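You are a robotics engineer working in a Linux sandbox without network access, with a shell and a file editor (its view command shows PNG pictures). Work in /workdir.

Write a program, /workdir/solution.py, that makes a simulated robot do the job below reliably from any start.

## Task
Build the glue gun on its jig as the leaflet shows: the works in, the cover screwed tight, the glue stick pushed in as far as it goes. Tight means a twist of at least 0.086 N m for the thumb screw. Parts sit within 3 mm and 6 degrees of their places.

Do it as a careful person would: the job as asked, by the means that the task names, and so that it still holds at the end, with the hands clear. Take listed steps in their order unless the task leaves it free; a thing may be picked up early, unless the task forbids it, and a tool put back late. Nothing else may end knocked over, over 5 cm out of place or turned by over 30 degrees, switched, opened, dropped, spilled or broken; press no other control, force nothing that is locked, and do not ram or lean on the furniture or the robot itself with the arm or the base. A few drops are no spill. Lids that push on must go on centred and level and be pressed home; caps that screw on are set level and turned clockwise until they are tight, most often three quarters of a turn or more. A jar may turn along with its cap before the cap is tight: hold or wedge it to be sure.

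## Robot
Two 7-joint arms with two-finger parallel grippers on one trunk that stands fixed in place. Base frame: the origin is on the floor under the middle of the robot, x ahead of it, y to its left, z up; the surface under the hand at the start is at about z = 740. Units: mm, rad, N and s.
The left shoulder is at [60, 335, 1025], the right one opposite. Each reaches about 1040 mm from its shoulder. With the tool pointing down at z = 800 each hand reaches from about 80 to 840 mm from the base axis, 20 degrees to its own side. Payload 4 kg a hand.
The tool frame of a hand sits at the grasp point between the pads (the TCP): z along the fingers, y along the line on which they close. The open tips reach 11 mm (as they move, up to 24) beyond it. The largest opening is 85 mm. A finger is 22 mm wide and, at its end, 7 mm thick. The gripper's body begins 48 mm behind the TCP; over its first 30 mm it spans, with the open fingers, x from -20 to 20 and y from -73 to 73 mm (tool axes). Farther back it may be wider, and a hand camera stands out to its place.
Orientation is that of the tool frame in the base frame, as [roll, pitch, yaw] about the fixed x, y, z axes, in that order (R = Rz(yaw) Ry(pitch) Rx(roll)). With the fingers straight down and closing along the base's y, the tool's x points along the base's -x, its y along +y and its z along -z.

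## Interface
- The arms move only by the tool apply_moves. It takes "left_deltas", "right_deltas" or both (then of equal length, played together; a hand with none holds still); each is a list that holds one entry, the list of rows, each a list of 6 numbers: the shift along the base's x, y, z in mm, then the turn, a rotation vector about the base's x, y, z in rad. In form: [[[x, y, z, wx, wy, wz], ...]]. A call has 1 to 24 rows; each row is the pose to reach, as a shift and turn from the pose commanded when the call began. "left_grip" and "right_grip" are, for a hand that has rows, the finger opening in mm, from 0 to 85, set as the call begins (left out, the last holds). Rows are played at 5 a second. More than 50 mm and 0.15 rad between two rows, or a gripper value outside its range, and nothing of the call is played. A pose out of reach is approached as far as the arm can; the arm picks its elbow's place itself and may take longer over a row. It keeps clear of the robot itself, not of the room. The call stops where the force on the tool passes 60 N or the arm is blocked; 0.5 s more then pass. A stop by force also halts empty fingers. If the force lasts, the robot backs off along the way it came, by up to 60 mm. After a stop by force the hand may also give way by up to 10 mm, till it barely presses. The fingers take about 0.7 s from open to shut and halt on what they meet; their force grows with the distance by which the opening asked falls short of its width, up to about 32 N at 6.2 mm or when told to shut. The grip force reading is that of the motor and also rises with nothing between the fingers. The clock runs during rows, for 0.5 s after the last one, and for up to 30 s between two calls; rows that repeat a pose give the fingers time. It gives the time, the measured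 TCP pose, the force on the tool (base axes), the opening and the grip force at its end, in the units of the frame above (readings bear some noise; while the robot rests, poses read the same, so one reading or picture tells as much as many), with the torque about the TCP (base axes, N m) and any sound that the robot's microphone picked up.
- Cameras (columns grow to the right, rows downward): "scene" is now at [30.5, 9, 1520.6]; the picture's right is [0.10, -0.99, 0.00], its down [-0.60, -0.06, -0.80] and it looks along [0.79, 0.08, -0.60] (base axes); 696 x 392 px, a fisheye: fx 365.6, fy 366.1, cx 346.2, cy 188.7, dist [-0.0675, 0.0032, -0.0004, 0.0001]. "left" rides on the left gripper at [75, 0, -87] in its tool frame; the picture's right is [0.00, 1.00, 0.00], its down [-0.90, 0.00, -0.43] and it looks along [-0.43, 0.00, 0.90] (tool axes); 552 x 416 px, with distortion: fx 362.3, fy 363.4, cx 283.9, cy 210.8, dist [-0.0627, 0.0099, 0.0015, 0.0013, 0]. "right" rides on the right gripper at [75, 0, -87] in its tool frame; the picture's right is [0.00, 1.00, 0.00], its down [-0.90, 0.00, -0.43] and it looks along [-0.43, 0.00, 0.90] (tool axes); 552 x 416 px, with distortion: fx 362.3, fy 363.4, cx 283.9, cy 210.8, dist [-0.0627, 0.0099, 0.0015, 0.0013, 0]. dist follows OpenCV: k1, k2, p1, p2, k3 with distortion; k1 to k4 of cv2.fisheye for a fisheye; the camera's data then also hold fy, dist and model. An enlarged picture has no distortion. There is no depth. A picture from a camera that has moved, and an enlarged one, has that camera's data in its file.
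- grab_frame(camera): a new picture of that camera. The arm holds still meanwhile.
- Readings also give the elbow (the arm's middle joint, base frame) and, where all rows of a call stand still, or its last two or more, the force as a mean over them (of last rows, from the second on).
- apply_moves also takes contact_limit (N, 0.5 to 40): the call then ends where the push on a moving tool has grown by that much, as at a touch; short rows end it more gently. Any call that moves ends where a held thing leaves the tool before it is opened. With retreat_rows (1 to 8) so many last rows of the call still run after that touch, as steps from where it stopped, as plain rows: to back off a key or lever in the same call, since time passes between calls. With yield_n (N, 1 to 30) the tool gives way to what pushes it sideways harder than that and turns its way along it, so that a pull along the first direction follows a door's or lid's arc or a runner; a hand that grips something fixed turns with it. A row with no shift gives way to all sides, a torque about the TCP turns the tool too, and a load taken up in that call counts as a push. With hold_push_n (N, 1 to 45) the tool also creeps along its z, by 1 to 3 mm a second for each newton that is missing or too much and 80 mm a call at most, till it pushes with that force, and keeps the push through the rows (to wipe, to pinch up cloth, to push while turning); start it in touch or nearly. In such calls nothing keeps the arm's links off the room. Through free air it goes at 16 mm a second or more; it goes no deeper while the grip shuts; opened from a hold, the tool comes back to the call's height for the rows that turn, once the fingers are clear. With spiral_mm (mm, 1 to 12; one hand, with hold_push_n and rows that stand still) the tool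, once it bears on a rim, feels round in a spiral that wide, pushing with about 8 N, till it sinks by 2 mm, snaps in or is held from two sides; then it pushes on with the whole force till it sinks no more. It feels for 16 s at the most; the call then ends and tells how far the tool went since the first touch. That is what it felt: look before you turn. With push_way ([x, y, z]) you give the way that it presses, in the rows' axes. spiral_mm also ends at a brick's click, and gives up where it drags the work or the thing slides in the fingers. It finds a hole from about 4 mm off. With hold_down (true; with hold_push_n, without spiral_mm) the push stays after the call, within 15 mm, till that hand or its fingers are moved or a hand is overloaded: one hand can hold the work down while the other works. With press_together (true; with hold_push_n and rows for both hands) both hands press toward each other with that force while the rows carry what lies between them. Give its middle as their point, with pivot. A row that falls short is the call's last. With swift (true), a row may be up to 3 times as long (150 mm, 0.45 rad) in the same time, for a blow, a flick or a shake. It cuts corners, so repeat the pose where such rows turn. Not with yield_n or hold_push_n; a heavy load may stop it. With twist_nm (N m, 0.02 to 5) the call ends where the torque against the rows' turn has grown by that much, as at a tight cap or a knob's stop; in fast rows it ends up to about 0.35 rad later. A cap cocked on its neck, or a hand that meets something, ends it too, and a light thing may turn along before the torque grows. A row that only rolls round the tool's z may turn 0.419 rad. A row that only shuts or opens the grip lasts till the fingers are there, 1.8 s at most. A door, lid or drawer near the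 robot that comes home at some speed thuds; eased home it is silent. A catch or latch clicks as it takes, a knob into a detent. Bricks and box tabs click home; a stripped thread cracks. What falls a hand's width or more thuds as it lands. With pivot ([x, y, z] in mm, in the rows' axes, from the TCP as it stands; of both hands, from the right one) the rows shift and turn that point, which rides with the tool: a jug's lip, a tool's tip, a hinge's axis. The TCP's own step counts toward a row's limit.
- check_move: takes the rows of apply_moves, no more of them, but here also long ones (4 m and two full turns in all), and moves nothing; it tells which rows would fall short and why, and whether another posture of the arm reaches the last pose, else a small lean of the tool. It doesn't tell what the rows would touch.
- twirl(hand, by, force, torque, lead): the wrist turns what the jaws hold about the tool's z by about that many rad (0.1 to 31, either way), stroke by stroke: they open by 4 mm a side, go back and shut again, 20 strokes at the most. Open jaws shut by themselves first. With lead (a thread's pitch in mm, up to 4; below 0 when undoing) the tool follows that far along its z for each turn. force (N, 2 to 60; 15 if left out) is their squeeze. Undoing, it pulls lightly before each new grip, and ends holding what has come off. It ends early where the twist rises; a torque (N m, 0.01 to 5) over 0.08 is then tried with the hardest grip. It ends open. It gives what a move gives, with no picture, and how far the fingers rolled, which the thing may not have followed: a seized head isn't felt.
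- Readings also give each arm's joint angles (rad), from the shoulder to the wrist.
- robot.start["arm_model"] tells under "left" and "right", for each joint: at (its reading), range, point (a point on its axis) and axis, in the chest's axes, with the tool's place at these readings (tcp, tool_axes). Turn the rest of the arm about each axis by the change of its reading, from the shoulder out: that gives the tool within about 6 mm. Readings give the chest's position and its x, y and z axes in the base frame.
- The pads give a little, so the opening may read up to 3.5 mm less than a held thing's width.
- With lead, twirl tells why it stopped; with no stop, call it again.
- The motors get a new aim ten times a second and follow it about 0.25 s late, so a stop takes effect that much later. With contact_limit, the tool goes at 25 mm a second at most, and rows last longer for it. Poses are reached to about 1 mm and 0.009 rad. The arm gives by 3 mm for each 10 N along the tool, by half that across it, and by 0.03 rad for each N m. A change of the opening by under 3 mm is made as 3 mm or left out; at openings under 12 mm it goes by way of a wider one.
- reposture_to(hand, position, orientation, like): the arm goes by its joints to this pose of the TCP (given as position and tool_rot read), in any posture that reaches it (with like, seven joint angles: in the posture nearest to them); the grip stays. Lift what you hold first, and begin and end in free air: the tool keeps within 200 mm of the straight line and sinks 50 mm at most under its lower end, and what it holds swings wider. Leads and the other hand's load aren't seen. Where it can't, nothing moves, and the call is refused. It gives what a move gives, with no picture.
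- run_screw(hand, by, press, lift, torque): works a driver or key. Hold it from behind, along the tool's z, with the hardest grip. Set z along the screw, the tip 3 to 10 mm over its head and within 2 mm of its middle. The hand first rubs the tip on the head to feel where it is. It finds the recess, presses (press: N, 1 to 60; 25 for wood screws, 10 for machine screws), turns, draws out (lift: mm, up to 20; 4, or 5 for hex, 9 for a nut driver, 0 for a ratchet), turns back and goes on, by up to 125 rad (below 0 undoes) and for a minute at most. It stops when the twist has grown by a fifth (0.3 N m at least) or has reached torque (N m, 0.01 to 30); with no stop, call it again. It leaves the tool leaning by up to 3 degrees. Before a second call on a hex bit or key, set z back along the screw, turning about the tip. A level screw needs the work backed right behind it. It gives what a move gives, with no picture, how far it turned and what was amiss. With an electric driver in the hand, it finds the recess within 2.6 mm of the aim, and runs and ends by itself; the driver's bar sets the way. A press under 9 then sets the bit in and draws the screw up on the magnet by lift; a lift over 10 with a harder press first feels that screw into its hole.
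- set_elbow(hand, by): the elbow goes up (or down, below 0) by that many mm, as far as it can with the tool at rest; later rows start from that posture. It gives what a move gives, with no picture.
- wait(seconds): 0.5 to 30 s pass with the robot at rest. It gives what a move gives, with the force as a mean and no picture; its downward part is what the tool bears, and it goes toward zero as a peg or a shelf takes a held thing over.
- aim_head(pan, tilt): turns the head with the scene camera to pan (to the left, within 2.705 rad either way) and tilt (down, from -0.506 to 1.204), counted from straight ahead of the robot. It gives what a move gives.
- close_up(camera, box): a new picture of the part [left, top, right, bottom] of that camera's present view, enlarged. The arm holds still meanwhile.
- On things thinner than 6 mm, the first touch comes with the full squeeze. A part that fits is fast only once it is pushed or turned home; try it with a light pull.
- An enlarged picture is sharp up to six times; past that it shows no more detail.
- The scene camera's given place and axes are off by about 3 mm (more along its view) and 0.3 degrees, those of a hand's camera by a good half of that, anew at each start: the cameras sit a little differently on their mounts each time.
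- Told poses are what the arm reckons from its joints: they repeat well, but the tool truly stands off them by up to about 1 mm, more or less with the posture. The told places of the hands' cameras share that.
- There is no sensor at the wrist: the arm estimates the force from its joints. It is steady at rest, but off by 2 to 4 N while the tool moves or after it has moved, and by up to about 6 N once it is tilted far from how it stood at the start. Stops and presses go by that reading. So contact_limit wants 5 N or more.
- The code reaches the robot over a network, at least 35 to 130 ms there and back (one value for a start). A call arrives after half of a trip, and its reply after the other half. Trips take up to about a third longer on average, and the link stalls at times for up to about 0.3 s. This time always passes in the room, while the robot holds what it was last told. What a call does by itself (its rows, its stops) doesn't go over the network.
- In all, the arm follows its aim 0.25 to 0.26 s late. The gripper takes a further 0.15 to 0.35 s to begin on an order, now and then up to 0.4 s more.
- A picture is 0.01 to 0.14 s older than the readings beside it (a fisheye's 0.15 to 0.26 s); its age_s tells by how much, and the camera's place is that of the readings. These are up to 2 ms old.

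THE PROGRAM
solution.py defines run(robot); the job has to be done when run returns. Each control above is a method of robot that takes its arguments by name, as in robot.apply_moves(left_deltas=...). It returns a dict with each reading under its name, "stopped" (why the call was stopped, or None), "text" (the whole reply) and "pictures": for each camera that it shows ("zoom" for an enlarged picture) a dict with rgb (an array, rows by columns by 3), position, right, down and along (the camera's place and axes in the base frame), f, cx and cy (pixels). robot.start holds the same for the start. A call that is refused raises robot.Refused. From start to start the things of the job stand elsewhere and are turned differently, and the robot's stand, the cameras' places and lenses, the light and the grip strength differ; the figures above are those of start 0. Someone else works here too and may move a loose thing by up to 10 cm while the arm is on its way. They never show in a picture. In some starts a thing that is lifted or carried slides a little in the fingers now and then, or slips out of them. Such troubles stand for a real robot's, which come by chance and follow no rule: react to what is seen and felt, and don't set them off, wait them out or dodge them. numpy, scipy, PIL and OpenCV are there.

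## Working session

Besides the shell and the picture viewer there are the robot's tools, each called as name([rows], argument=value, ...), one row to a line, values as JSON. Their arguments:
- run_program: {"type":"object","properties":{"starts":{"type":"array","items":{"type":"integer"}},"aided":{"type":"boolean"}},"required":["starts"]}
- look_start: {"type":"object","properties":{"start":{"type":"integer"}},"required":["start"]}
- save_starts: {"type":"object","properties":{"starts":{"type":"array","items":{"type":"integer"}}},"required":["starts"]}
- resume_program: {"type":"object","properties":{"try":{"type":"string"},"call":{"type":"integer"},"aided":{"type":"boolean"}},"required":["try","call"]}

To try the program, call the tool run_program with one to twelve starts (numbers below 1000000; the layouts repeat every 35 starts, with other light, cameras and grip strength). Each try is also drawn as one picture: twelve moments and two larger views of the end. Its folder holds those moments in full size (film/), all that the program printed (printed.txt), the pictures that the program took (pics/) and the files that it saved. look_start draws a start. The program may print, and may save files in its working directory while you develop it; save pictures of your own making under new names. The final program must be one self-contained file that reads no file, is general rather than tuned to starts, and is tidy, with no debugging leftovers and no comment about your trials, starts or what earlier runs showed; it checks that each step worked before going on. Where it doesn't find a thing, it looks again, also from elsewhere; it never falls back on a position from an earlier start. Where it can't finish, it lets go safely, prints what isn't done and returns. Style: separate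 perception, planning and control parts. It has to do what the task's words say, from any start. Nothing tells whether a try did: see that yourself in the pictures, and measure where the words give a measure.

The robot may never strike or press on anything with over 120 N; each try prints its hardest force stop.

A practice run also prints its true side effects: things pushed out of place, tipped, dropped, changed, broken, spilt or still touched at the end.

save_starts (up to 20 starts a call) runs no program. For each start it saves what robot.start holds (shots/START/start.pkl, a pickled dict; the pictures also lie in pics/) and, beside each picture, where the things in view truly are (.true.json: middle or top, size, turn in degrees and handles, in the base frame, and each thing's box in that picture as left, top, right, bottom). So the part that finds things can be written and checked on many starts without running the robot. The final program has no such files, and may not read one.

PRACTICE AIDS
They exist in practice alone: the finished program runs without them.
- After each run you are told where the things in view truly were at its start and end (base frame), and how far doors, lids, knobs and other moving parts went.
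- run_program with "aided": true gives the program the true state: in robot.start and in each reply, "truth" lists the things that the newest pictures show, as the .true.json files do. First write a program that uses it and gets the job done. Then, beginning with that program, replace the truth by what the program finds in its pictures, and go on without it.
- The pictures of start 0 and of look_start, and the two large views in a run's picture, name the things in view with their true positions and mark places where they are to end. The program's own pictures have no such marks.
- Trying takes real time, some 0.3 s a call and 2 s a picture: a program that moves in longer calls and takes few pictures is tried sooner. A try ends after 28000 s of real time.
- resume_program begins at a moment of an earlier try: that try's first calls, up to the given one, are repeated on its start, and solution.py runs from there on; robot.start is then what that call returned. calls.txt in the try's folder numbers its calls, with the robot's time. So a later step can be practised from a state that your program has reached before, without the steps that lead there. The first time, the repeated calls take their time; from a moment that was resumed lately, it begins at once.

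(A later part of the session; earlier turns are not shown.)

```bash
cd /workdir && cat src/40_survey.py
```

```text
# ======================================================================================
# Perception: where the things are
# ======================================================================================


class Thing:
    """One of the things of the job, and the pose in which it was last seen."""

    def __init__(self, name, kind):
        self.name, self.kind, self.shape = name, kind, kind.shape
        self.pose, self.sure, self.placed = None, False, False
        self.guesses = []

    @property
    def centre(self):
        return apply(self.pose, self.shape.centre)

    def overlaps(self, shape, T):
        """Whether a good part of the main body of the shape at T lies inside this thing."""
        body = shape.points[shape.owner[shape.edge] == 0]
        core = apply(inverse(self.pose) @ T, 0.6 * body[::3] + 0.4 * shape.solids[0].centre)
        return (np.min([s.distance(core) for s in self.shape.solids], axis=0) < 1).mean() > 0.25


class World:
    def __init__(self):
        self.things = {name: Thing(name, KINDS[name]) for name in KINDS if name != "screw"}
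        self.screws = [Thing(f"screw {i + 1}", KINDS["screw"]) for i in range(len(BOSSES))]
        self.things.update({screw.name: screw for screw in self.screws})
        self.clutter = []

    def __getitem__(self, name):
        return self.things[name]

    @property
    def uppermost(self):
        """The half of the gun that can be seen from above."""
        return self["cover" if self["cover"].placed else "housing"]

    @property
    def middle(self):
        """The middle of the work place."""
        jig = self["jig"].pose
        return np.array([620, 0, JIG_TOP]) if jig is None else apply(jig, JIG_MIDDLE)

    def in_reach(self, point):
        return 280 < point[0] < 900 and abs(point[1] - self.middle[1]) < 490

    def known(self, *left_out):
        return [t for t in self.things.values() if t.pose is not None and t not in left_out]

    def bodies(self, *left_out):
        return [(t.shape, t.pose) for t in self.known(*left_out)] + self.clutter

    def near(self, point, radius, *left_out):
        return [t for t in self.known(*left_out)
                if np.linalg.norm(apply(t.pose, t.shape.points) - point, axis=1).min() < radius]

    def taken(self, shape, T, *left_out):
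        """Whether a small thing at T would lie inside another."""
        return any(t.overlaps(shape, T) for t in self.known(*left_out)
                   if t.name not in ("housing", "leaflet"))

    def move(self, thing, T):
        """Note a new pose of a thing; the housing and what is fitted to it move as one."""
        change = T @ np.linalg.inv(thing.pose)
        together = [t for t in self.known() if t.placed]
        for t in together if thing.placed else [thing]:
            t.pose = change @ t.pose

    def blockers(self, thing, point):
        """What may hide a thing that lies at the point; whatever it stands on is sunk a little."""
        return [(t.shape, moved(t.pose, -0.8 * Z * (t.name in FIXTURES)), 0.0)
                for t in self.near(point, thing.shape.reach + 25, thing)]


class Relief:
    """How high things reach above each spot of the table, with a margin around them."""

    CORNER, CELL, CELLS = np.array([200, -650]), 0.5, (1400, 2600)

    def __init__(self, bodies, margin):
        solids = [(apply(T, s.corners), s.radius + margin) for shape, T in bodies for s in shape.solids
                  if shape is not KINDS["leaflet"].shape]
        ring = circle((0, 0, 0), Z, 2, 12)[:, :2]
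        self.heights = np.full(self.CELLS[::-1], TABLE + margin, np.float32)
        for corners, radius in sorted(solids, key=lambda solid: solid[0][:, 2].max() + solid[1]):
            grown = (corners[:, None, :2] + ring * radius).reshape(-1, 2)
            hull = cv2.convexHull(np.round((grown - self.CORNER) / self.CELL).astype(np.int32))
            cv2.fillConvexPoly(self.heights, hull, corners[:, 2].max() + radius)

    @classmethod
    def cells(cls, points):
        x, y = (np.clip((points[..., i] - cls.CORNER[i]) / cls.CELL + 0.5, 0, cls.CELLS[i] - 1)
                .astype(np.int32) for i in (0, 1))
        return y * cls.CELLS[0] + x

    def under(self, points):
        return self.heights.take(self.cells(points))

    def settled(self, kind, T, eye):
        """The pose at which a thing that looks like T from the eye lies on something."""
        ray = apply(T, kind.shape.centre) - eye
        for floor in (COVER_TOP + JIG_TOP, *FLOORS):
            T = moved(T, ray * (floor - kind.shape.base(T)) / ray[2])
            borne = abs(self.under(apply(T, kind.shape.points)) - floor) < 2
            if borne.mean() > 2.5 / max(kind.shape.reach, 20):
                break
        return T


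def find_large(thing, floor, spots, span, rivals, world, wide, look):
    """Find a large thing within span of the spots but off its rivals, and measure it enlarged."""
    kind, best, results = thing.kind, [], []
    shunned = [t.centre for t in world.known() if t.name in rivals]
    found = [(score, T) for spot in spots
             for score, T in match(kind, [wide], spot, span, [floor], attitudes(kind, wide.cell))
             if all(np.linalg.norm(apply(T, kind.shape.centre) - point) > 90 for point in shunned)]
    for score, T in sorted(found, key=lambda item: -item[0]):
        if score > 0.6 * max(item[0] for item in found) and all(max(gap(T, P)) > 20 for P in best):
            best.append(T)
    for T in best[:3] + thing.guesses[:1]:
        centre = apply(T, kind.shape.centre)
        view, others = look(centre, 1.15 * kind.shape.reach), world.blockers(thing, centre)
        T, ray = refine(kind, T, [view], 12, 3, 4, others), centre - view.eye
        results.append((evidence(kind.shape, T, [view], others)[1],
                        moved(T, ray * (floor - kind.shape.bottom(T)) / ray[2])))
    thing.guesses = [T for length, T in sorted(results, key=lambda item: -item[0]) if length > 0]
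    thing.pose = next(iter(thing.guesses), None)


def find_fixtures(world, wide, look):
    """Find the housing on its jig, the cover, the boards and the leaflet."""
    cues = Cues(wide, wide.cast(wide.middle, TABLE), 4.0)

    def search(name, floor, rivals, spots=None, span=40):
        if world[name].pose is None:
            if spots is None:
                spots = [spot for _, spot in cues.spots(KINDS[name], floor) if world.in_reach(spot)]
            find_large(world[name], floor, spots, span, rivals, world, cues, look)

    search("housing", JIG_TOP, ["cover"])
    if world["jig"].pose is None:
        world["jig"].pose = world["housing"].pose
    everywhere = np.array(list(itertools.product((460, 700), range(-480, 481, 240), [BOARD_TOP])))
    search("cover", BOARD_TOP, ["housing"], everywhere, 124)
    search("right board", TABLE, ["jig", "left board"])
    search("left board", TABLE, ["jig", "right board"])
    search("leaflet", TABLE, [], [world.middle + (260, 0, 100)], 160)


def find_clutter(world, wide):
    """Mounds that stand for the large things on the table that are no part of the job."""
    cell, mounds = 5.0, []
    points = np.stack(np.meshgrid(np.arange(330, 950, cell), np.arange(-700, 700, cell), TABLE), -1)[:, :, 0]
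    covered = colour_maps(wide.sample(wide.light, points))["table"] < 0.3
    known = [(t.shape, t.pose, 8.0) for t in world.known()]
    covered &= wide.sees(points.reshape(-1, 3), known).reshape(covered.shape)
    depth = cell * cv2.distanceTransform(covered.astype(np.uint8), cv2.DIST_L2, 5)
    for least, rim, height in ((35, 35, 50), (45, 20, 125)):
        count, labels = cv2.connectedComponents((depth > least).astype(np.uint8))
        for k in range(1, count):
            grown = (points[labels == k][:, None] + circle((0, 0, 0), Z, 2 * rim, 8)).reshape(-1, 3)[:, :2]
            mound = prism(grown[ConvexHull(grown).vertices], TABLE, TABLE + height, "table")
            mounds.append((Shape([mound], (), 1000), np.eye(4)))
    return mounds


def sightings(world, parts, views):
    """Scored poses of whatever looks like one of the parts, by its colours and then its edges."""
    bodies, found = world.bodies(*parts), []
    relief = Relief(bodies, 0.0)
    hiding = [(t.shape, t.pose, -1.0) for t in world.known(*parts)
              if t.name in ("leaflet", "cover", "housing")]
    cues = [Cues(view, view.cast(view.size / 2, BOARD_TOP), 1.2, bodies) for view in views]
    for kind, count in Counter(part.kind for part in parts).items():
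        likely = [(9.0, apply(world["right board"].pose, CRADLE))] * (kind.name == "stick")
        spots = [(response, spot, c) for c in cues
                 for response, spot in c.spots(kind, BOARD_TOP) + likely
                 if world.in_reach(spot) and relief.under(spot) < CRUISE - 25
                 and c.view.frames(spot) and c.view is min(views, key=lambda v: v.off_centre(spot))]
        for _, spot, c in sorted(spots, key=lambda item: -item[0])[:4 + 3 * count]:
            span = 8 + 0.5 * kind.shape.reach
            for _, T in match(kind, [c], spot, span, [BOARD_TOP], attitudes(kind, c.cell))[:2]:
                T = relief.settled(kind, T, c.view.eye)
                T = fit(kind.shape, T, [c.view], (2, 2, 0.01, 1e-4, 1e-4, 0.1), (2, 1.5, 1, 1))
                if world.in_reach(apply(T, kind.shape.centre)):
                    found.append((c.votes(kind.shape, T, hiding).item(), kind, T))
    return [item for item in found if item[0] > 0.5 * item[1].shape.reach]


def find_parts(world, parts, batches):
    """Give each of the parts its likeliest poses in batches of views; no two share a place."""
    found = [item for views in batches for item in sightings(world, parts, views)]
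    for part in parts:
        part.pose, part.sure, part.guesses = None, False, []
    for score, kind, T in sorted(found, key=lambda item: -item[0]):
        if not world.taken(kind.shape, T):
            wanted = [part for part in parts if part.kind is kind]
            for part in [part for part in wanted if part.pose is None][:1] or wanted:
                if all(gap(T, P)[0] > 12 for P in part.guesses):
                    part.guesses.append(T)
                    part.pose = part.guesses[0]
    find_parts.found = found


def colour_share(shape, T, cues, others):
    """The share of a shape's outline that has its colour on the inside."""
    shares = []
    for c in cues:
        trace = Trace(c.view, shape, T, others)
        inside = np.round(c.place(trace.points - 1.5 * trace.side)).astype(int) + c.BORDER
        tints = np.array([c.layer(s.colour) for s in shape.solids])[trace.owner]
        shares.extend(c.maps[tints, inside[:, 1], inside[:, 0]][trace.outline])
    return np.mean(shares) if shares else 0.0


def flattened(kind, T):
    """The pose near T in which a part could rest on a flat top."""
    ups = np.array([(T @ S)[:3, :3] @ rest[2, :3] for S in kind.symmetries for rest in kind.rests])
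    centre = apply(T, kind.shape.centre)
    return shift(*centre) @ tipped(ups[ups[:, 2].argmax()], Z) @ shift(*-centre) @ T


def seatings(world, part):
    """The poses near a part's last one in which the gun holds it: on a pin, in a hole or a bore."""
    poses = []
    if part.name == "trigger":
        poses = [seat_of("trigger") @ turn(Z, angle) @ part.kind.rests[0] for angle in range(-28, 29, 4)]
    elif part.name == "stick" and world["cover"].placed:
        poses = [stick_at(STICK_HOME + out) for out in range(0, 100, 7)]
    elif part.kind.name == "screw" and world["cover"].placed:
        poses = [screw_at(boss, rise) for boss in BOSSES for rise in (0, 1.5, 3, THREAD, 7, 9.5)]
    poses = [world["housing"].pose @ T for T in poses]
    return [T for T in poses
            if np.linalg.norm(apply(T, part.shape.centre) - part.centre) < 12 + part.shape.reach]


def measure_part(world, part, views):
    """The pose of a part that lies near its last one, however it is turned; None if it is gone.

    Of the poses that explain the pictures about equally well, a seated one, a flat one and the
    one in which the part was left are preferred; one that leans on nothing is unlikely.
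    """
    kind, shape, spot = part.kind, part.shape, part.centre
    around, others = world.near(spot, 70, part), world.blockers(part, spot)
    known = [(t.shape, t.pose) for t in around if t.placed or t.name in FIXTURES]
    span, bottom, results = 13 + shape.reach / 5, shape.bottom(part.pose), []
    relief = Relief([(t.shape, t.pose) for t in around], 1.5)

    def note(T, odds, seated=False):
        share, length = evidence(shape, T, views, others)
        distance, angle = gap(kind.nearest(T, part.pose), part.pose)
        expected = seated or part.sure and distance < 4 and angle < 25
        results.append(((length + 10) * odds * (1 + 0.2 * expected), share, expected, T))

    def consider(T, flat, reaches=FAR_REACHES if shape.reach > 25 else NEAR_REACHES):
        T = fit(shape, T, views, (3, 3, 3, *[1e-3 if flat else 0.15] * 2, 0.15), reaches, others, 0.4)
        note(T, 1.12 if flat else 1.0 if np.ptp(relief.under(apply(T, shape.points))) > 2 else 0.8)

    for seat in seatings(world, part):
        T = fit(shape, seat, views, (max(0.2, shape.reach / 25 - 1), 0.2, 0.5, 0.004, 0.004, 0.04),
                (FAR_REACHES if shape.reach > 60 else NEAR_REACHES), others, 0.4,
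                world["housing"].pose[:3, :3])
        note(T, 1.25, True)
    shut_in = results and part.name in WORKS and world["cover"].placed
    for leaning in (False, True):
        cell = np.clip(shape.reach / 24, 0.8, 1.6) * (1.5 if leaning else 1)
        cues = [Cues(view, spot, cell, known) for view in views]
        if shut_in:
            break
        floors = np.arange(max(TABLE - 3, bottom - 0.8 * span), bottom + 0.8 * span, cell)
        found = match(kind, cues, spot, span, floors, attitudes(kind, cell, leaning),
                      () if leaning else others)
        for T in [T for _, T in found] + [flattened(kind, part.pose)] * (not leaning):
            consider(T, not leaning)
        for *_, T in sorted(results, key=lambda result: -result[0])[:2]:
            consider(T, False)
            consider(flattened(kind, results[-1][-1]), True, NEAR_REACHES[-3:])
        if max(results, key=lambda result: result[0])[1] > 0.6 or shape.reach > 60:
            break
        spot, span, bottom = apply(found[0][1], shape.centre), 9, shape.bottom(found[0][1])
    _, share, expected, T = max(results, key=lambda result: result[0])
    glossy = kind.name == "cover" or kind.name == "screw" and world.uppermost in around
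    colour = max(colour_share(shape, T, cues, others), 0.3 * glossy) + 0.2 * expected
    part.quality = share, colour, leaning
    taken = shape.reach < 60 and not expected and world.taken(shape, T, part)
    there = share > 0.3 and colour > 0.25 and share + colour > 0.85
    return kind.rolled(T) if there and not taken else None


def lying_flat(world, part):
    """The part's pose set flat on the floor under it, if that is how it lies."""
    T = flattened(part.kind, part.pose)
    under = Relief(world.bodies(part), 0.0).under(apply(T, part.shape.points))
    drop = min([floor - part.shape.base(T) for floor in FLOORS if (abs(under - floor) < 1).any()],
               key=abs, default=np.inf)
    level = gap(T, part.pose)[1] < max(1.0, 40 / part.shape.reach)
    return moved(T, drop * Z) if level and abs(drop) < 2.6 else None


def remeasure_around(world, part, views):
    """Correct the poses of the loose things near a part from views of it."""
    for thing in world.near(part.centre, part.shape.reach + 30, part):
        if not thing.placed and thing.name not in ("jig", "housing", "leaflet"):
            others = world.blockers(thing, part.centre)
            T = fit(thing.shape, thing.pose, views, (2, 2, 0.5, 0.002, 0.002, 2 / thing.shape.reach),
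                    FAR_REACHES, others, 0.4)
            share, length = evidence(thing.shape, T, views, others)
            if share > 0.45 and length > max(15, evidence(thing.shape, thing.pose, views, others)[1]):
                thing.pose = T


def measure_held(part, hand, view, doubt):
    """The pose of a part that the hand holds; it may have turned or slid between the pads."""
    shape, pads = part.shape, apply(hand, (0, 0, tip_depth(0) - 6))
    lever = max(shape.reach / 20, 1)

    def best(starts, spread):
        poses = [fit(shape, T, [view], spread, NEAR_REACHES, axes=hand[:3, :3]) for T in starts]
        return max([(*evidence(shape, T, [view]), T) for T in poses], key=lambda result: result[1])

    swivels = (0, 4, -4, 8, -8) if part.name == "trigger" else (0,)
    firm = best([part.pose @ turn(Z, angle) for angle in swivels],
                (0.8, 0.8, 0.4, 0.02 / lever, 0.03 / lever, 0.03))
    starts, poor = [firm[2]], firm[0] < (0.7 if doubt else 0.52)
    upright = unit(np.cross(hand[:3, 1], pads - view.eye))
    for distance, angle in itertools.product(range(-9, 10, 3), (-18, 0, 18)) if poor else ():
        swung = shift(*pads) @ turn(hand[:3, 1], angle / lever) @ shift(*-pads) @ firm[2]
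        starts.append(moved(swung, distance * upright))
    slid = best(starts, (3, 0.8, 3, 0.02 / lever, 0.15 / lever, 0.03))
    part.quality = firm[:2], slid[:2]
    return slid[2] if slid[0] > max(0.45, firm[0] + 0.1) and slid[1] > 1.2 * firm[1] + 4 else firm[2]


def remeasure_anchor(world, anchor, point, views):
    """Correct the pose of a flat thing of known height from views of the place at a point.

    The views are then corrected in turn; returns by how much they were raised.
    """
    shape, height = anchor.shape, anchor.pose[2, 3]
    others = [(t.shape, t.pose, 0.5) for t in world.near(point, 110, anchor)
              if t.shape.bottom(t.pose) > shape.bottom(anchor.pose) + 1 and t.name != "leaflet"]
    T = fit(shape, anchor.pose, views, (1, 1, 1, 0.001, 0.001, 0.01), NEAR_REACHES, others,
            0.4 * (len(views) - 1))
    if evidence(shape, T, views, others)[0] < 0.6:
        found = refine(anchor.kind, anchor.pose, views, 4, 1, 1, others)
        T = max(T, found, key=lambda P: evidence(shape, P, views, others)[1])
    anchor.quality = evidence(shape, T, views, others)
    if anchor.quality[0] < 0.3:
        return 0.0
    world.move(anchor, moved(levelled(T), Z * (height - T[2, 3])))
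    for view in views:
        seen = fit(shape, T, [view], (0.4, 0.4, 0.2, 1e-4, 1e-4, 0.002), (0.6, 0.4, 0.3), others)
        view.pose = anchor.pose @ inverse(seen) @ view.pose
    return height - T[2, 3]


def knurl_phase(view, top):
    """How the 18 lobes of a screw's head stand, as a complex number; top is its upper middle."""
    angle = np.linspace(0, 2 * np.pi, 360, endpoint=False)
    ring = np.c_[np.cos(angle), np.sin(angle), 0 * angle]
    points = np.array([top + radius * ring - depth * Z
                       for radius, depth in ((7.2, 0), (7.6, 0.4), (7.9, 1), (7.9, 3), (7.9, 5))])
    tone = np.log(view.sample(view.light, points) + 0.01)
    tone -= gaussian_filter1d(tone, 12, axis=1, mode="wrap")
    return np.einsum("rac,a->rc", tone, np.exp(18j * angle)).ravel() / len(angle)


def alike(first, second):
    """1 if the lobes stand the same in two pictures, -1 if they have turned by half a lobe."""
    return np.vdot(first, second).real / (np.linalg.norm(first) * np.linalg.norm(second) + 1e-12)
```

```bash
cd /workdir && cat src/20_models.py dev/dbg.py
```

```text
# ======================================================================================
# Models. The gun's frame: x to the rear, y away from the handle, z up from the jig
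# ======================================================================================

TABLE, JIG_TOP, BOARD_TOP, RACK_TOP = 740.0, 752.0, 748.0, 16.0
FLOOR, WALL_TOP, BOSS_TOP, COVER_TOP, BORE = 4.9, 14.8, 25.5, 29.6, 14.9
OUTLINE = np.array([(-84, -14), (-58, -22), (-36, -22), (-20, -42), (22, -42), (42, -150),
                    (48, -156), (80, -150), (83, -143), (64, -36), (72, -20), (72, 14), (64, 22),
                    (-58, 22), (-84, 14)], float)
PIECES = ([0, 1, 2, 13, 14], [13, 2, 9, 10, 11, 12], [2, 3, 4, 9], [4, 5, 6, 7, 8, 9])
BOSSES = ((-26, -21.5), (28, 13.5), (62.4, -141.6))
PIN = (-4, -31)
PEGS = ((-48.5, -27), (77, -13), (24, -85), (79, -91), (64.5, -158), (-38.5, 27), (41, 27))
JIG_MIDDLE, LEAFLET_LEAN = (-8, -62, 0), 29.0
HEAD, PITCH, THREAD, LET_GO = 9.0, 0.7, 4.7, 7.5
STICK_OUT, STICK_HOME = 86.0, -43.0
RACK_HOLES, CRADLE = ((-75, -95), (-30, -95), (15, -95)), (0, 111, 15.5)
# x, y, turn, length, width, height of the side ribs, height of the end ribs
POCKETS = {"heater": (-60, 0, 0, 37, 21.2, 11.3, 7.1),
           "sleeve": (-27.5, 0, 0, 19, 19, 10.3, 10.3),
           "carriage": (4, 0, 0, 17, 23, 10.3, 10.3),
           "guide": (54, 0, 0, 23, 19, 10.3, 10.3),
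           "pilot light": (23.5, -21, 0, 12, 12, 10.3, 10.3),
           "switch": (47, -24, 0, 19, 13, 10.3, 10.3),
           "cell": (50, -74, 10.5, 19, 66, 13.9, 13.9),
           "charging module": (58.8, -121.6, 10.5, 21, 11, 10.3, 10.3)}


def block(length, width, height, colour, radius):
    return box((-length / 2, length / 2), (-width / 2, width / 2), (-height / 2, height / 2),
               colour, radius)


def label(x, y, length, width, degrees=0.0):
    corners = np.array([(-1, -1, 0), (1, -1, 0), (1, 1, 0), (-1, 1, 0)]) * (length, width, 0) / 2
    return Mark(apply(shift(x, y) @ turn(Z, degrees), corners), Z)


def housing_shape():
    solids = [prism(OUTLINE[piece], 0, 4.3, "yellow") for piece in PIECES]
    walls = [(OUTLINE[i], OUTLINE[(i + 1) % 15]) for i in range(15) if i not in (3, 10, 14)]
    walls += [(OUTLINE[10], (72, -5)), ((72, 5), OUTLINE[11]),
              (OUTLINE[14], (-84, 8)), ((-84, -8), OUTLINE[0])]
    for start, end in walls:
        dx, dy = np.subtract(end, start)
        frame = shift(*start) @ turn(Z, np.degrees(np.arctan2(dy, dx)))
        solids.append(box((0, np.hypot(dx, dy)), (0, 2.3), (3, WALL_TOP), "yellow", 0.45, frame))
    for x, y, degrees, length, width, sides, ends in POCKETS.values():
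        frame, a, b = shift(x, y) @ turn(Z, degrees), length / 2, width / 2
        for xs, ys, top in (((-a, a), (b, b + 2), sides), ((-a, a), (-b - 2, -b), sides),
                            ((a, a + 2), (-b - 2, b + 2), ends),
                            ((-a - 2, -a), (-b - 2, b + 2), ends)):
            solids.append(box(xs, ys, (3, top), "yellow", 0.45, frame))
    solids += [rod((x, y, 1), (x, y, BOSS_TOP), 9.2, "yellow") for x, y in BOSSES]
    solids += [rod((*PIN, 1), (*PIN, 23.9), 5.1, "yellow"),
               rod((*PIN, 23.9), (*PIN, 24.7), 5.1, "yellow", end_diameter=3.6)]
    return Shape(solids, [hole((x, y, BOSS_TOP), Z, 4.2) for x, y in BOSSES], 2.0)


def jig_shape():
    return Shape([box((-123, 107), (-172, 48), (-12, 0), "slate", 2.2)]
                 + [rod((x, y, 0), (x, y, 8), 10, "steel", sides=12) for x, y in PEGS], (), 6.0)


def cover_shape():
    marks = [hole((x, y, 0), Z, 5.3) for x, y in BOSSES]
    marks += [hole((23.5, -21, 0), Z, 8.7), label(47, -24, 10.8, 10.8), label(-10, 4, 40, 13),
              label(52.5, -87.1, 24, 66, 10.5)]
    marks += [label(-70 + 6 * i, 0, 2, 16, -15) for i in range(5)]
    return Shape([prism(OUTLINE[piece], WALL_TOP - COVER_TOP, 0, "yellow") for piece in PIECES],
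                 marks, 2.0)


def left_board_shape():
    return Shape([box((-80, 80), (-110, 110), (-8, 0), "wood", 0.5),
                  rod((45, -30.5, -1), (45, -30.5, 6), 4.6, "wood", sides=8),
                  *(box((x - 2, x + 2), (-80, -30), (-1, 8), "wood") for x in (-11.5, 11.5))],
                 (), 3.0)


def right_board_shape():
    solids = [box((-100, 100), (-125, 125), (-8, 0), "wood", 0.5),
              box((-92, 32), (-108, -82), (-1, RACK_TOP), "wood", 0.3)]
    for x in (-45, 45):
        solids.append(box((x - 5, x + 5), (100, 122), (-1, 12), "wood", 0.3))
        solids += [box((x - 5, x + 5), (y - 2.2, y + 2.2), (0, 16), "wood", 0.3)
                   for y in (105.2, 116.8)]
    return Shape(solids, [hole((x, y, RACK_TOP), Z, 5.5) for x, y in RACK_HOLES], 2.0)


def leaflet_shape():
    return Shape([box((0, 3), (-210, 210), (1.5, 301), "white", 0, turn(Y, LEAFLET_LEAN))], (), 6.0)


def bored_block_shape(length, width, colour):
    return Shape([block(length, width, 20, colour, 1.5)],
                 [hole(X * s * length / 2, X * s, 12) for s in (1, -1)], 1.0)


def heater_shape():
    return Shape([block(36, 20, 20, "steel", 3), rod(-17 * X, -32 * X, 14, "black"),
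                  rod(-32 * X, -40 * X, 14, "black", end_diameter=8.8),
                  rod(-40 * X, -51 * X, 8.4, "brass", end_diameter=2.4)], (), 1.2)


def pilot_shape():
    return Shape([block(11, 11, 19, "grey", 1), rod(8 * Z, 16 * Z, 5, "green", sides=16),
                  rod(16 * Z, 17 * Z, 5, "green", end_diameter=3, sides=16)], (), 1.0)


def switch_shape():
    return Shape([block(18, 12, 14, "black", 1),
                  box((-3.5, 3.5), (-3.5, 3.5), (5, 21), "red", 0.7)], (), 1.0)


def trigger_shape():
    lever = ([(-3, 0), (4, -26.5), (17, -20), (4, -2)],
             [(4, -26.5), (-1.5, -44), (4, -50), (13.5, -46), (17, -20)])
    return Shape([rod(-9 * Z, 9 * Z, 13, "black")] + [prism(o, -7, 7, "black", 0.8) for o in lever],
                 [hole(9 * s * Z, s * Z, 5.8) for s in (1, -1)], 1.2)


def cell_shape():
    return Shape([rod(-32.5 * Y, 32.5 * Y, 18, "blue", 0.6)],
                 [hole(32.5 * s * Y, s * Y, 12) for s in (1, -1)], 1.5)


def screw_shape():
    return Shape([rod(-4.5 * Z, 4.5 * Z, 16, "brass", 1.2),
                  rod(-18.5 * Z, -4 * Z, 3.8, "brass", 0.8, sides=16)], (), 1.0)


# Two opposite faces: frame's y runs from one to the other; patch is their half size in x and z.
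Grip = namedtuple("Grip", "frame width patch")


def block_grips(length, width, height, radius):
    a, b, c = np.array([length, width, height]) / 2 - radius
    return [Grip(np.eye(4), width, (a, c)), Grip(turn(Z, 90), length, (b, c)),
            Grip(turn(X, 90), height, (a, b))]


def turns(axis, count):
    return [turn(axis, 360 * i / count) for i in range(count)]


def combined(first, second):
    return [A @ B for A in first for B in second]


class Kind:
    """A sort of thing.

    symmetries are the turns that leave it the same; rests are the directions in its frame
    that point up when it lies on a flat top; a round thing has an axis.
    """

    def __init__(self, name, shape, symmetries=(np.eye(4),), rests=(Z,), grips=(), axis=None):
        self.name, self.shape, self.grips, self.axis = name, shape, grips, axis
        self.symmetries = np.array(symmetries)
        self.rests = [tipped(unit(up), Z) for up in rests]

    def resting(self, T, height):
        """T raised or lowered until the part stands on a top at that height."""
        return moved(T, (height - self.shape.bottom(T)) * Z)

    def nearest(self, T, goal):
        """The pose that looks like T and is turned least from the goal."""
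        poses = T @ self.symmetries
        T = poses[np.argmax((poses[:, :3, :3] * goal[:3, :3]).sum((1, 2)))]
        if self.axis is None:
            return T
        return T @ pose(rot(self.axis * (rot_vector(T[:3, :3].T @ goal[:3, :3]) @ self.axis)))

    def rolled(self, T):
        """The pose that looks like T in which a round thing has a level direction across it."""
        if self.axis is None or abs(T[2, :3] @ self.axis) > 0.98:
            return T
        return T @ tipped(np.roll(self.axis, 1), unit(np.cross(T[2, :3], self.axis)))


def block_kind(name, shape, size, radius):
    return Kind(name, shape, combined(turns(X, 2), turns(Z, 2)), (Z, X, Y),
                block_grips(*size, radius))


def make_kinds():
    return {kind.name: kind for kind in (
        Kind("jig", jig_shape()), Kind("housing", housing_shape()), Kind("leaflet", leaflet_shape()),
        Kind("left board", left_board_shape()), Kind("right board", right_board_shape()),
        block_kind("sleeve", bored_block_shape(18, 18, "red"), (18, 18, 20), 1.5),
        Kind("heater", heater_shape(), turns(X, 4), [Z], block_grips(36, 20, 20, 3)[:1]),
        block_kind("guide", bored_block_shape(22, 18, "black"), (22, 18, 20), 1.5),
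        block_kind("carriage", bored_block_shape(16, 22, "white"), (16, 22, 20), 1.5),
        Kind("pilot light", pilot_shape(), turns(Z, 4), (Z, X), block_grips(11, 11, 19, 1)[:1]),
        Kind("switch", switch_shape(), turns(Z, 2), (Z, X, Y),
             block_grips(18, 12, 14, 1)[:2]
             + [Grip(shift(z=14) @ turn(Z, a), 7, (2.8, 6.3)) for a in (0, 90)]),
        Kind("trigger", trigger_shape(), [np.eye(4)],
             ((-0.015, 0.05, 1), (-0.015, 0.05, -1), (0.993, 0.113, 0), (-0.9, -0.44, 0)),
             [Grip(turn(Z, -72), 12.4, (1.5, 9)), Grip(turn(X, 90), 18, (5, 5)),
              Grip(turn(Z, 6.5) @ shift(-0.8, -21.8), 56.6, (1.5, 7))]),
        block_kind("charging module", Shape([block(20, 10, 18, "green", 1)], (), 1.0),
                   (20, 10, 18), 1),
        Kind("cell", cell_shape(), combined(turns(Y, 24), turns(Z, 2)), (Z, Y),
             [Grip(turn(Z, 90), 18, (20, 1.5)), Grip(np.eye(4), 65, (6, 6))], Y),
        Kind("cover", cover_shape(), [np.eye(4)], [Z],
             [Grip(shift(45.5, -55, -7.4) @ turn(Z, 100.3), 42.5, (9, 7))]),
        Kind("screw", screw_shape(), turns(Z, 24), (Z, -Z, X),
             [Grip(np.eye(4), 16, (1.5, 3.4)), Grip(shift(z=-12), 3.8, (0.5, 6))], Z),
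        Kind("stick", Shape([rod(-75 * X, 75 * X, 7, "white", 0.7)], (), 1.5),
             combined(turns(X, 24), turns(Z, 2)), [Z], [Grip(shift(64), 7, (10, 1))], X))}


KINDS = make_kinds()
LEVER = Kind("lever", KINDS["trigger"].shape, grips=[Grip(shift(6, -43) @ turn(Z, 77.5), 15, (3, 6))])
FIXTURES = ("jig", "housing", "leaflet", "left board", "right board")
FLOORS = (BOARD_TOP + RACK_TOP, BOARD_TOP + 12, JIG_TOP + FLOOR, JIG_TOP, BOARD_TOP, TABLE)
WORKS = ("sleeve", "heater", "guide", "carriage", "pilot light", "switch", "trigger",
         "charging module", "cell")


def seat_of(name):
    """Where one of the works belongs, in the gun's frame."""
    x, y, degrees = POCKETS[name][:3] if name in POCKETS else (*PIN, 0)
    return KINDS[name].resting(shift(x, y) @ turn(Z, degrees), FLOOR)


def screw_at(boss, rise):
    """The pose, in the gun's frame, of a screw whose head is rise above the cover."""
    return shift(*boss, COVER_TOP + rise + HEAD / 2)


def stick_at(tip):
    """The pose, in the gun's frame, of the stick when its tip has come to that x."""
    return shift(tip + 75, 0, BORE)


def tip_depth(width):
    """How far the finger tips reach beyond the TCP at an opening."""
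    return np.sqrt(57.5 ** 2 - (width / 2 - 5.6) ** 2) - 32.55


def pad_shape(width):
    """The two finger pads in the tool's frame."""
    angle = np.linspace(0, np.pi / 2, 6)
    corner = np.c_[6 + 5 * np.cos(angle), 5 * np.sin(angle) - 5]
    outline = np.vstack([[(-11, -37.5), (11, -37.5)], corner, corner[::-1] * (-1, 1)])
    frame = shift(z=tip_depth(width)) @ turn(X, 90)
    return Shape([prism(outline, y, y + 6.58, "black", 0, frame)
                  for y in (width / 2, -width / 2 - 6.58)], (), 1.0)


def finger_boxes(width, opening):
    """Boxes (x, y and z ranges) that the fingers sweep between two openings, tips first."""
    tip = tip_depth(width)
    return [((-side, side), sorted((s * width / 2, s * (opening / 2 + out))),
             (tip - back, tip - front))
            for side, out, front, back in ((11, 6.6, 0, 37.5), (7.5, 11.3, 5.5, 40),
                                           (7.5, 12.8, 8.5, 40), (14, 22, 33, 62), (20, 32, 43, 75))
            for s in (1, -1)]


@lru_cache(maxsize=None)
def finger_shape(width):
    return Shape([box(*sides, "black") for sides in finger_boxes(width, width)], (), 1000)


BODY_BOXES = [((-20, 20), (-73, 73), (-85, -48)), ((-45, 45), (-45, 45), (-150, -62)),
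              ((45, 105), (-22, 22), (-125, -72)), ((-55, 55), (-55, 55), (-360, -150))]


# ---- development hooks ----
import time, pickle, traceback, resource, base64, zlib
np.set_printoptions(precision=1, suppress=True, linewidth=200)
cv2.setNumThreads(1)
LOG = open("log.txt", "w"); REC = open("rec.pkl", "wb"); CLOCK = [0.0, 0]; PICS = []; JOB = []; T0 = time.time(); RESUME = None; LAST = None
def d6(A, B): return difference(A, B) * [1, 1, 1, 57.3, 57.3, 57.3]
def fmt(x):
    if isinstance(x, (tuple, list)): return "(" + " ".join(map(fmt, x)) + ")"
    return "%.2f" % x if isinstance(x, (float, np.floating)) else str(x)
def log(*a): print("%4d c%d" % tuple(CLOCK), *map(fmt, a), file=LOG, flush=True)
def note(view, items, tag):
    im = (np.clip(view.light * 1.3, 0, 1) ** (1 / 2.2) * 255).astype(np.uint8)
    for shape, T in items:
        t = Trace(view, shape, T)
        for u, o in zip(view.project(t.points), t.outline): cv2.circle(im, (int(u[0] * 16), int(u[1] * 16)), 12, (255, 0, 255) if o else (0, 255, 255), -1, cv2.LINE_AA, 4)
    cv2.putText(im, "%d %s" % (len(PICS), tag), (5, 20), 0, .7, (255, 0, 0), 2); cv2.imwrite("n%03d.jpg" % len(PICS), im[..., ::-1]); PICS.append(tag); return "n%d" % (len(PICS) - 1)
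def hook(owner, name):
    def deco(f):
        orig = owner[name] if isinstance(owner, dict) else getattr(owner, name)
        g = lambda *a, **k: f(orig, *a, **k)
        if isinstance(owner, dict): owner[name] = g
        else: setattr(owner, name, g)
    return deco
def snap(w): return {n: (t.pose, t.sure, t.placed, list(t.guesses)) for n, t in w.things.items()}, [sh.solids[0].corners for sh, _ in w.clutter]
def record(what, views, **k):
    pickle.dump(dict(what=what, call=CLOCK[1], side=JOB[0].bench.arm.side, world=snap(JOB[0].world), views=[dict(jpg=v.jpg, gain=v.gain, pose=v.pose, focal=v.focal, middle=v.middle, hand=getattr(v, "hand", None)) for v in views], **k), REC); REC.flush()
@hook(View, "__init__")
def _(f, s, picture, correction, gain): f(s, picture, correction, gain); s.jpg, s.gain = cv2.imencode(".jpg", picture["rgb"], [cv2.IMWRITE_JPEG_QUALITY, 98, cv2.IMWRITE_JPEG_SAMPLING_FACTOR, cv2.IMWRITE_JPEG_SAMPLING_FACTOR_444])[1], gain
@hook(Arm, "look")
def _(f, s, *a): v = f(s, *a); v.hand = s.pose, s.width; return v
class Spy:
    def __init__(self, robot): self._r = robot
    def __getattr__(self, n):
        f = getattr(self._r, n)
        if not callable(f) or n == "Refused": return f
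        def g(**k):
            CLOCK[1] += 1; r = f(**k); CLOCK[0] = r.get("time", CLOCK[0])
            extra = [l for l in r["text"].split("\n") if l and not l.startswith(("left", "right", "time", "chest", "head", "stopped")) and n == "apply_moves"]
            extra = [l for l in extra if "so far" not in l]
            if r.get("stopped") and ("contact_limit" not in k or "row's line" not in r["stopped"]) or any("sound" in l or "heard" in l for l in extra): log("   !", n, str(r.get("stopped"))[:110], [l[:110] for l in extra])
            for side in SIGNS:
                if side + "_deltas" in k or k.get("hand") == side: print(CLOCK[1], side, *r[side + "_position"], *r[side + "_tool_rot"], *r[side + "_elbow"], *r[side + "_joint angles"], file=TRC, flush=True)
            return r
        return g
TRC = open("trace.txt", "w")
G = globals()
@hook(G, "measure_part")
def _(f, w, p, views):
    record("part", views, name=p.name); before = p.centre; T = f(w, p, views); P = p.pose if T is None else T
    log("  measure", p.name, "ok" if T is not None else "NOTFOUND", p.quality, "at", apply(P, p.shape.centre), "moved", apply(P, p.shape.centre) - before, "up", P[2, :3].round(2).tolist(), [note(v, [(p.shape, P)], p.name) for v in views]); return T
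@hook(G, "measure_held")
def _(f, p, hand, view, doubt):
    record("held", [view], name=p.name, doubt=doubt); T = f(p, hand, view, doubt); d = d6(inverse(hand) @ T, inverse(hand) @ p.pose); log("  held", p.quality, d, note(view, [(p.shape, T)], "held " + p.name)); return T
@hook(G, "remeasure_anchor")
def _(f, w, a, point, views):
    record("anchor", views, name=a.name, point=point); P = a.pose; r = f(w, a, point, views); log("  anchor", a.name, a.quality, d6(a.pose, P)[[0, 1, 5]], "rise", r, note(views[0], [(a.shape, a.pose)], "anchor") if a.quality[0] < .5 else ""); return r
@hook(G, "sightings")
def _(f, w, parts, views): record("find", views, names=[p.name for p in parts]); return f(w, parts, views)
@hook(G, "find_parts")
def _(f, w, parts, batches):
    f(w, parts, batches); sc = lambda T: int(next(s for s, _, P in find_parts.found if P is T))
    log("find_parts", [(p.name, p.centre.round(), [sc(T) for T in p.guesses[:3]]) for p in parts if p.pose is not None], *(["MISSING", p.name] for p in parts if p.pose is None))
@hook(G, "find_large")
def _(f, t, *a): f(t, *a); log("find_large", t.name, [apply(T, t.shape.centre).round() for T in t.guesses] or "MISSING")
@hook(G, "plan_scoop")
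def _(f, *a): p = f(*a); log(" SCOOP", p and (p.side, p.width, p.cost)); return p
@hook(G, "plan_transfer")
def _(f, kind, *a):
    t = time.process_time(); p = f(kind, *a); tl = lambda T: int(np.degrees(np.arccos(min(1, -(T @ p.grasp)[2, 2]))))
    if p is None: record("noplan", [], name=kind.name, T=a[0], goal=a[1].poses)
    log(" plan", kind.name, p and (p.side, p.width, "final" if p.final else "stage", p.cost, tl(p.start), tl(p.end)) or "NONE", "%.1fs" % (time.process_time() - t)); return p
@hook(G, "plan_strokes")
def _(f, *a): p = f(*a); log(" strokes", p and (p.side, p.sweep, p.tilt)); return p
@hook(G, "knurl_phase")
def _(f, view, top): record("knurl", [view], top=top); note(view, [], "knurl"); return f(view, top)
@hook(G, "alike")
def _(f, a, b): r = f(a, b); log("  alike", r, np.linalg.norm(a), np.linalg.norm(b), "n%d" % (len(PICS) - 1)); return r
@hook(Handler, "pick")
def _(f, s, part, tr):
    part.quality = None; r = f(s, part, tr); log(" pick" if r else " PICK FAILED", part.quality, "width", s.arm.width, "" if r else s.arm.last); return r
@hook(Arm, "jaws")
def _(f, s, w):
    r = f(s, w)
    if w == 0: s.last = r
    return r
Arm.last = None
@hook(Handler, "stroke")
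def _(f, s, *a):
    r = f(s, *a)
    if not r: log("  STROKE FAILED", s.arm.last, s.arm.width)
    return r
@hook(Handler, "lower")
def _(f, s, T, b):
    h = f(s, T, b); log("  lower", h, "xy", d6(s.arm.pose, s.hand_for(T))[[0, 1, 3, 4, 5]], "F", s.arm.force); return h
@hook(Handler, "lay_down")
def _(f, s): log(" LAY DOWN", s.arm.width); return f(s)
TRACE = [False]
@hook(Arm, "follow")
def _(f, s, poses, *a, **k):
    r = f(s, poses, *a, **k)
    if TRACE[0] and not k.get("free"): log("    at", apply(inverse(JOB[0].gun), s.pose[:3, 3]), "F", s.force, "stop" if r else "")
    return r
for _n in ("press", "drive", "swing"):
    @hook(Handler, _n)
    def _(f, s, *a, _n=_n): log(" " + _n); TRACE[0] = True; f(s, *a); TRACE[0] = False
@hook(Arm, "feel")
def _(f, s, poses, force):
    c = CLOCK[1]; r = f(s, poses, force)
    if CLOCK[1] - c > int(np.ceil(len(poses) / 22)): log("   feel again", CLOCK[1] - c, r, s.force)
    return r
@hook(Job, "error")
def _(f, s, p, place):
    e = f(s, p, place); key = (CLOCK[1], p.name)
    if np.linalg.norm(e[0]) < (160 if p.name == "stick" else 25) and key != getattr(s, "key", None): s.key = key; log("  error", p.name, e, getattr(p, "heights", ""))
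    return e
@hook(Arm, "travel")
def _(f, s, goal, *a):
    r = f(s, goal, *a)
    if not r: log("  TRAVEL SHORT", s.side, d6(s.pose, goal), "goal", goal[:3, 3], np.array(posture(s.side, goal)), "roll", s.roll)
    return r
@hook(Arm, "calibrate")
def _(f, s): r = f(s); log("calibrate", s.side, r, d6(s.correction, np.eye(4)), s.gain); return r
@hook(Job, "trouble_with")
def _(f, s, action):
    r = f(s, action)
    if r:
        log("TROUBLE", "".join(traceback.format_exception(r))[-600:] if not isinstance(r, Stuck) else r)
        if not isinstance(r, Stuck) or not RETRY: raise r
    return r
RETRY = False
def slim(c): return {k: (dict(v, rgb=None) if k == "lens" else v) for k, v in c.__dict__.items() if k != "robot"}
@hook(Job, "steps")
def _(f, s):
    steps = list(f(s)); names = [n for n, _ in steps]
    for name, step in steps[names.index(RESUME["name"]) + 1 if RESUME else 0:names.index(LAST) + 1 if LAST else None]:
        def g(name=name, step=step):
            log("==", name); step(); b = s.bench
            pickle.dump(dict(name=name, clock=list(CLOCK), world=snap(s.world), arms={k: slim(a) for k, a in b.arms.items()}, head=slim(b.head), side=b.arm.side), open("state%d.pkl" % CLOCK[1], "wb"))
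        yield name, g
def revive(cls, d, robot): o = cls.__new__(cls); o.__dict__.update(d); o.robot = robot; return o
def make_job(robot):
    if not RESUME: return Job(robot)
    job = Job.__new__(Job); b = job.bench = Bench.__new__(Bench); b.robot, b.world = robot, World(); CLOCK[:] = RESUME["clock"]
    b.arms = {k: revive(Arm, d, robot) for k, d in RESUME["arms"].items()}; b.arm, b.head = b.arms[RESUME["side"]], revive(Head, RESUME["head"], robot)
    for n, v in RESUME["world"][0].items(): t = b.world[n]; t.pose, t.sure, t.placed, t.guesses = v
    b.world.clutter = [(Shape([Solid(*np.split(c, 2), 0.0, "table")], (), 1000), np.eye(4)) for c in RESUME["world"][1]]
    job.world, job.hands = b.world, Handler(b); return job
def run(robot):
    job = make_job(Spy(robot)); JOB.append(job)
    try: G.get("experiment", Job.run)(job)
    except Exception: print(traceback.format_exc()[-300:])
    log("== end"); print("t %d calls %d real %d cpu %d MB %d" % (*CLOCK, time.time() - T0, time.process_time(), resource.getrusage(0).ru_maxrss / 1024))
```

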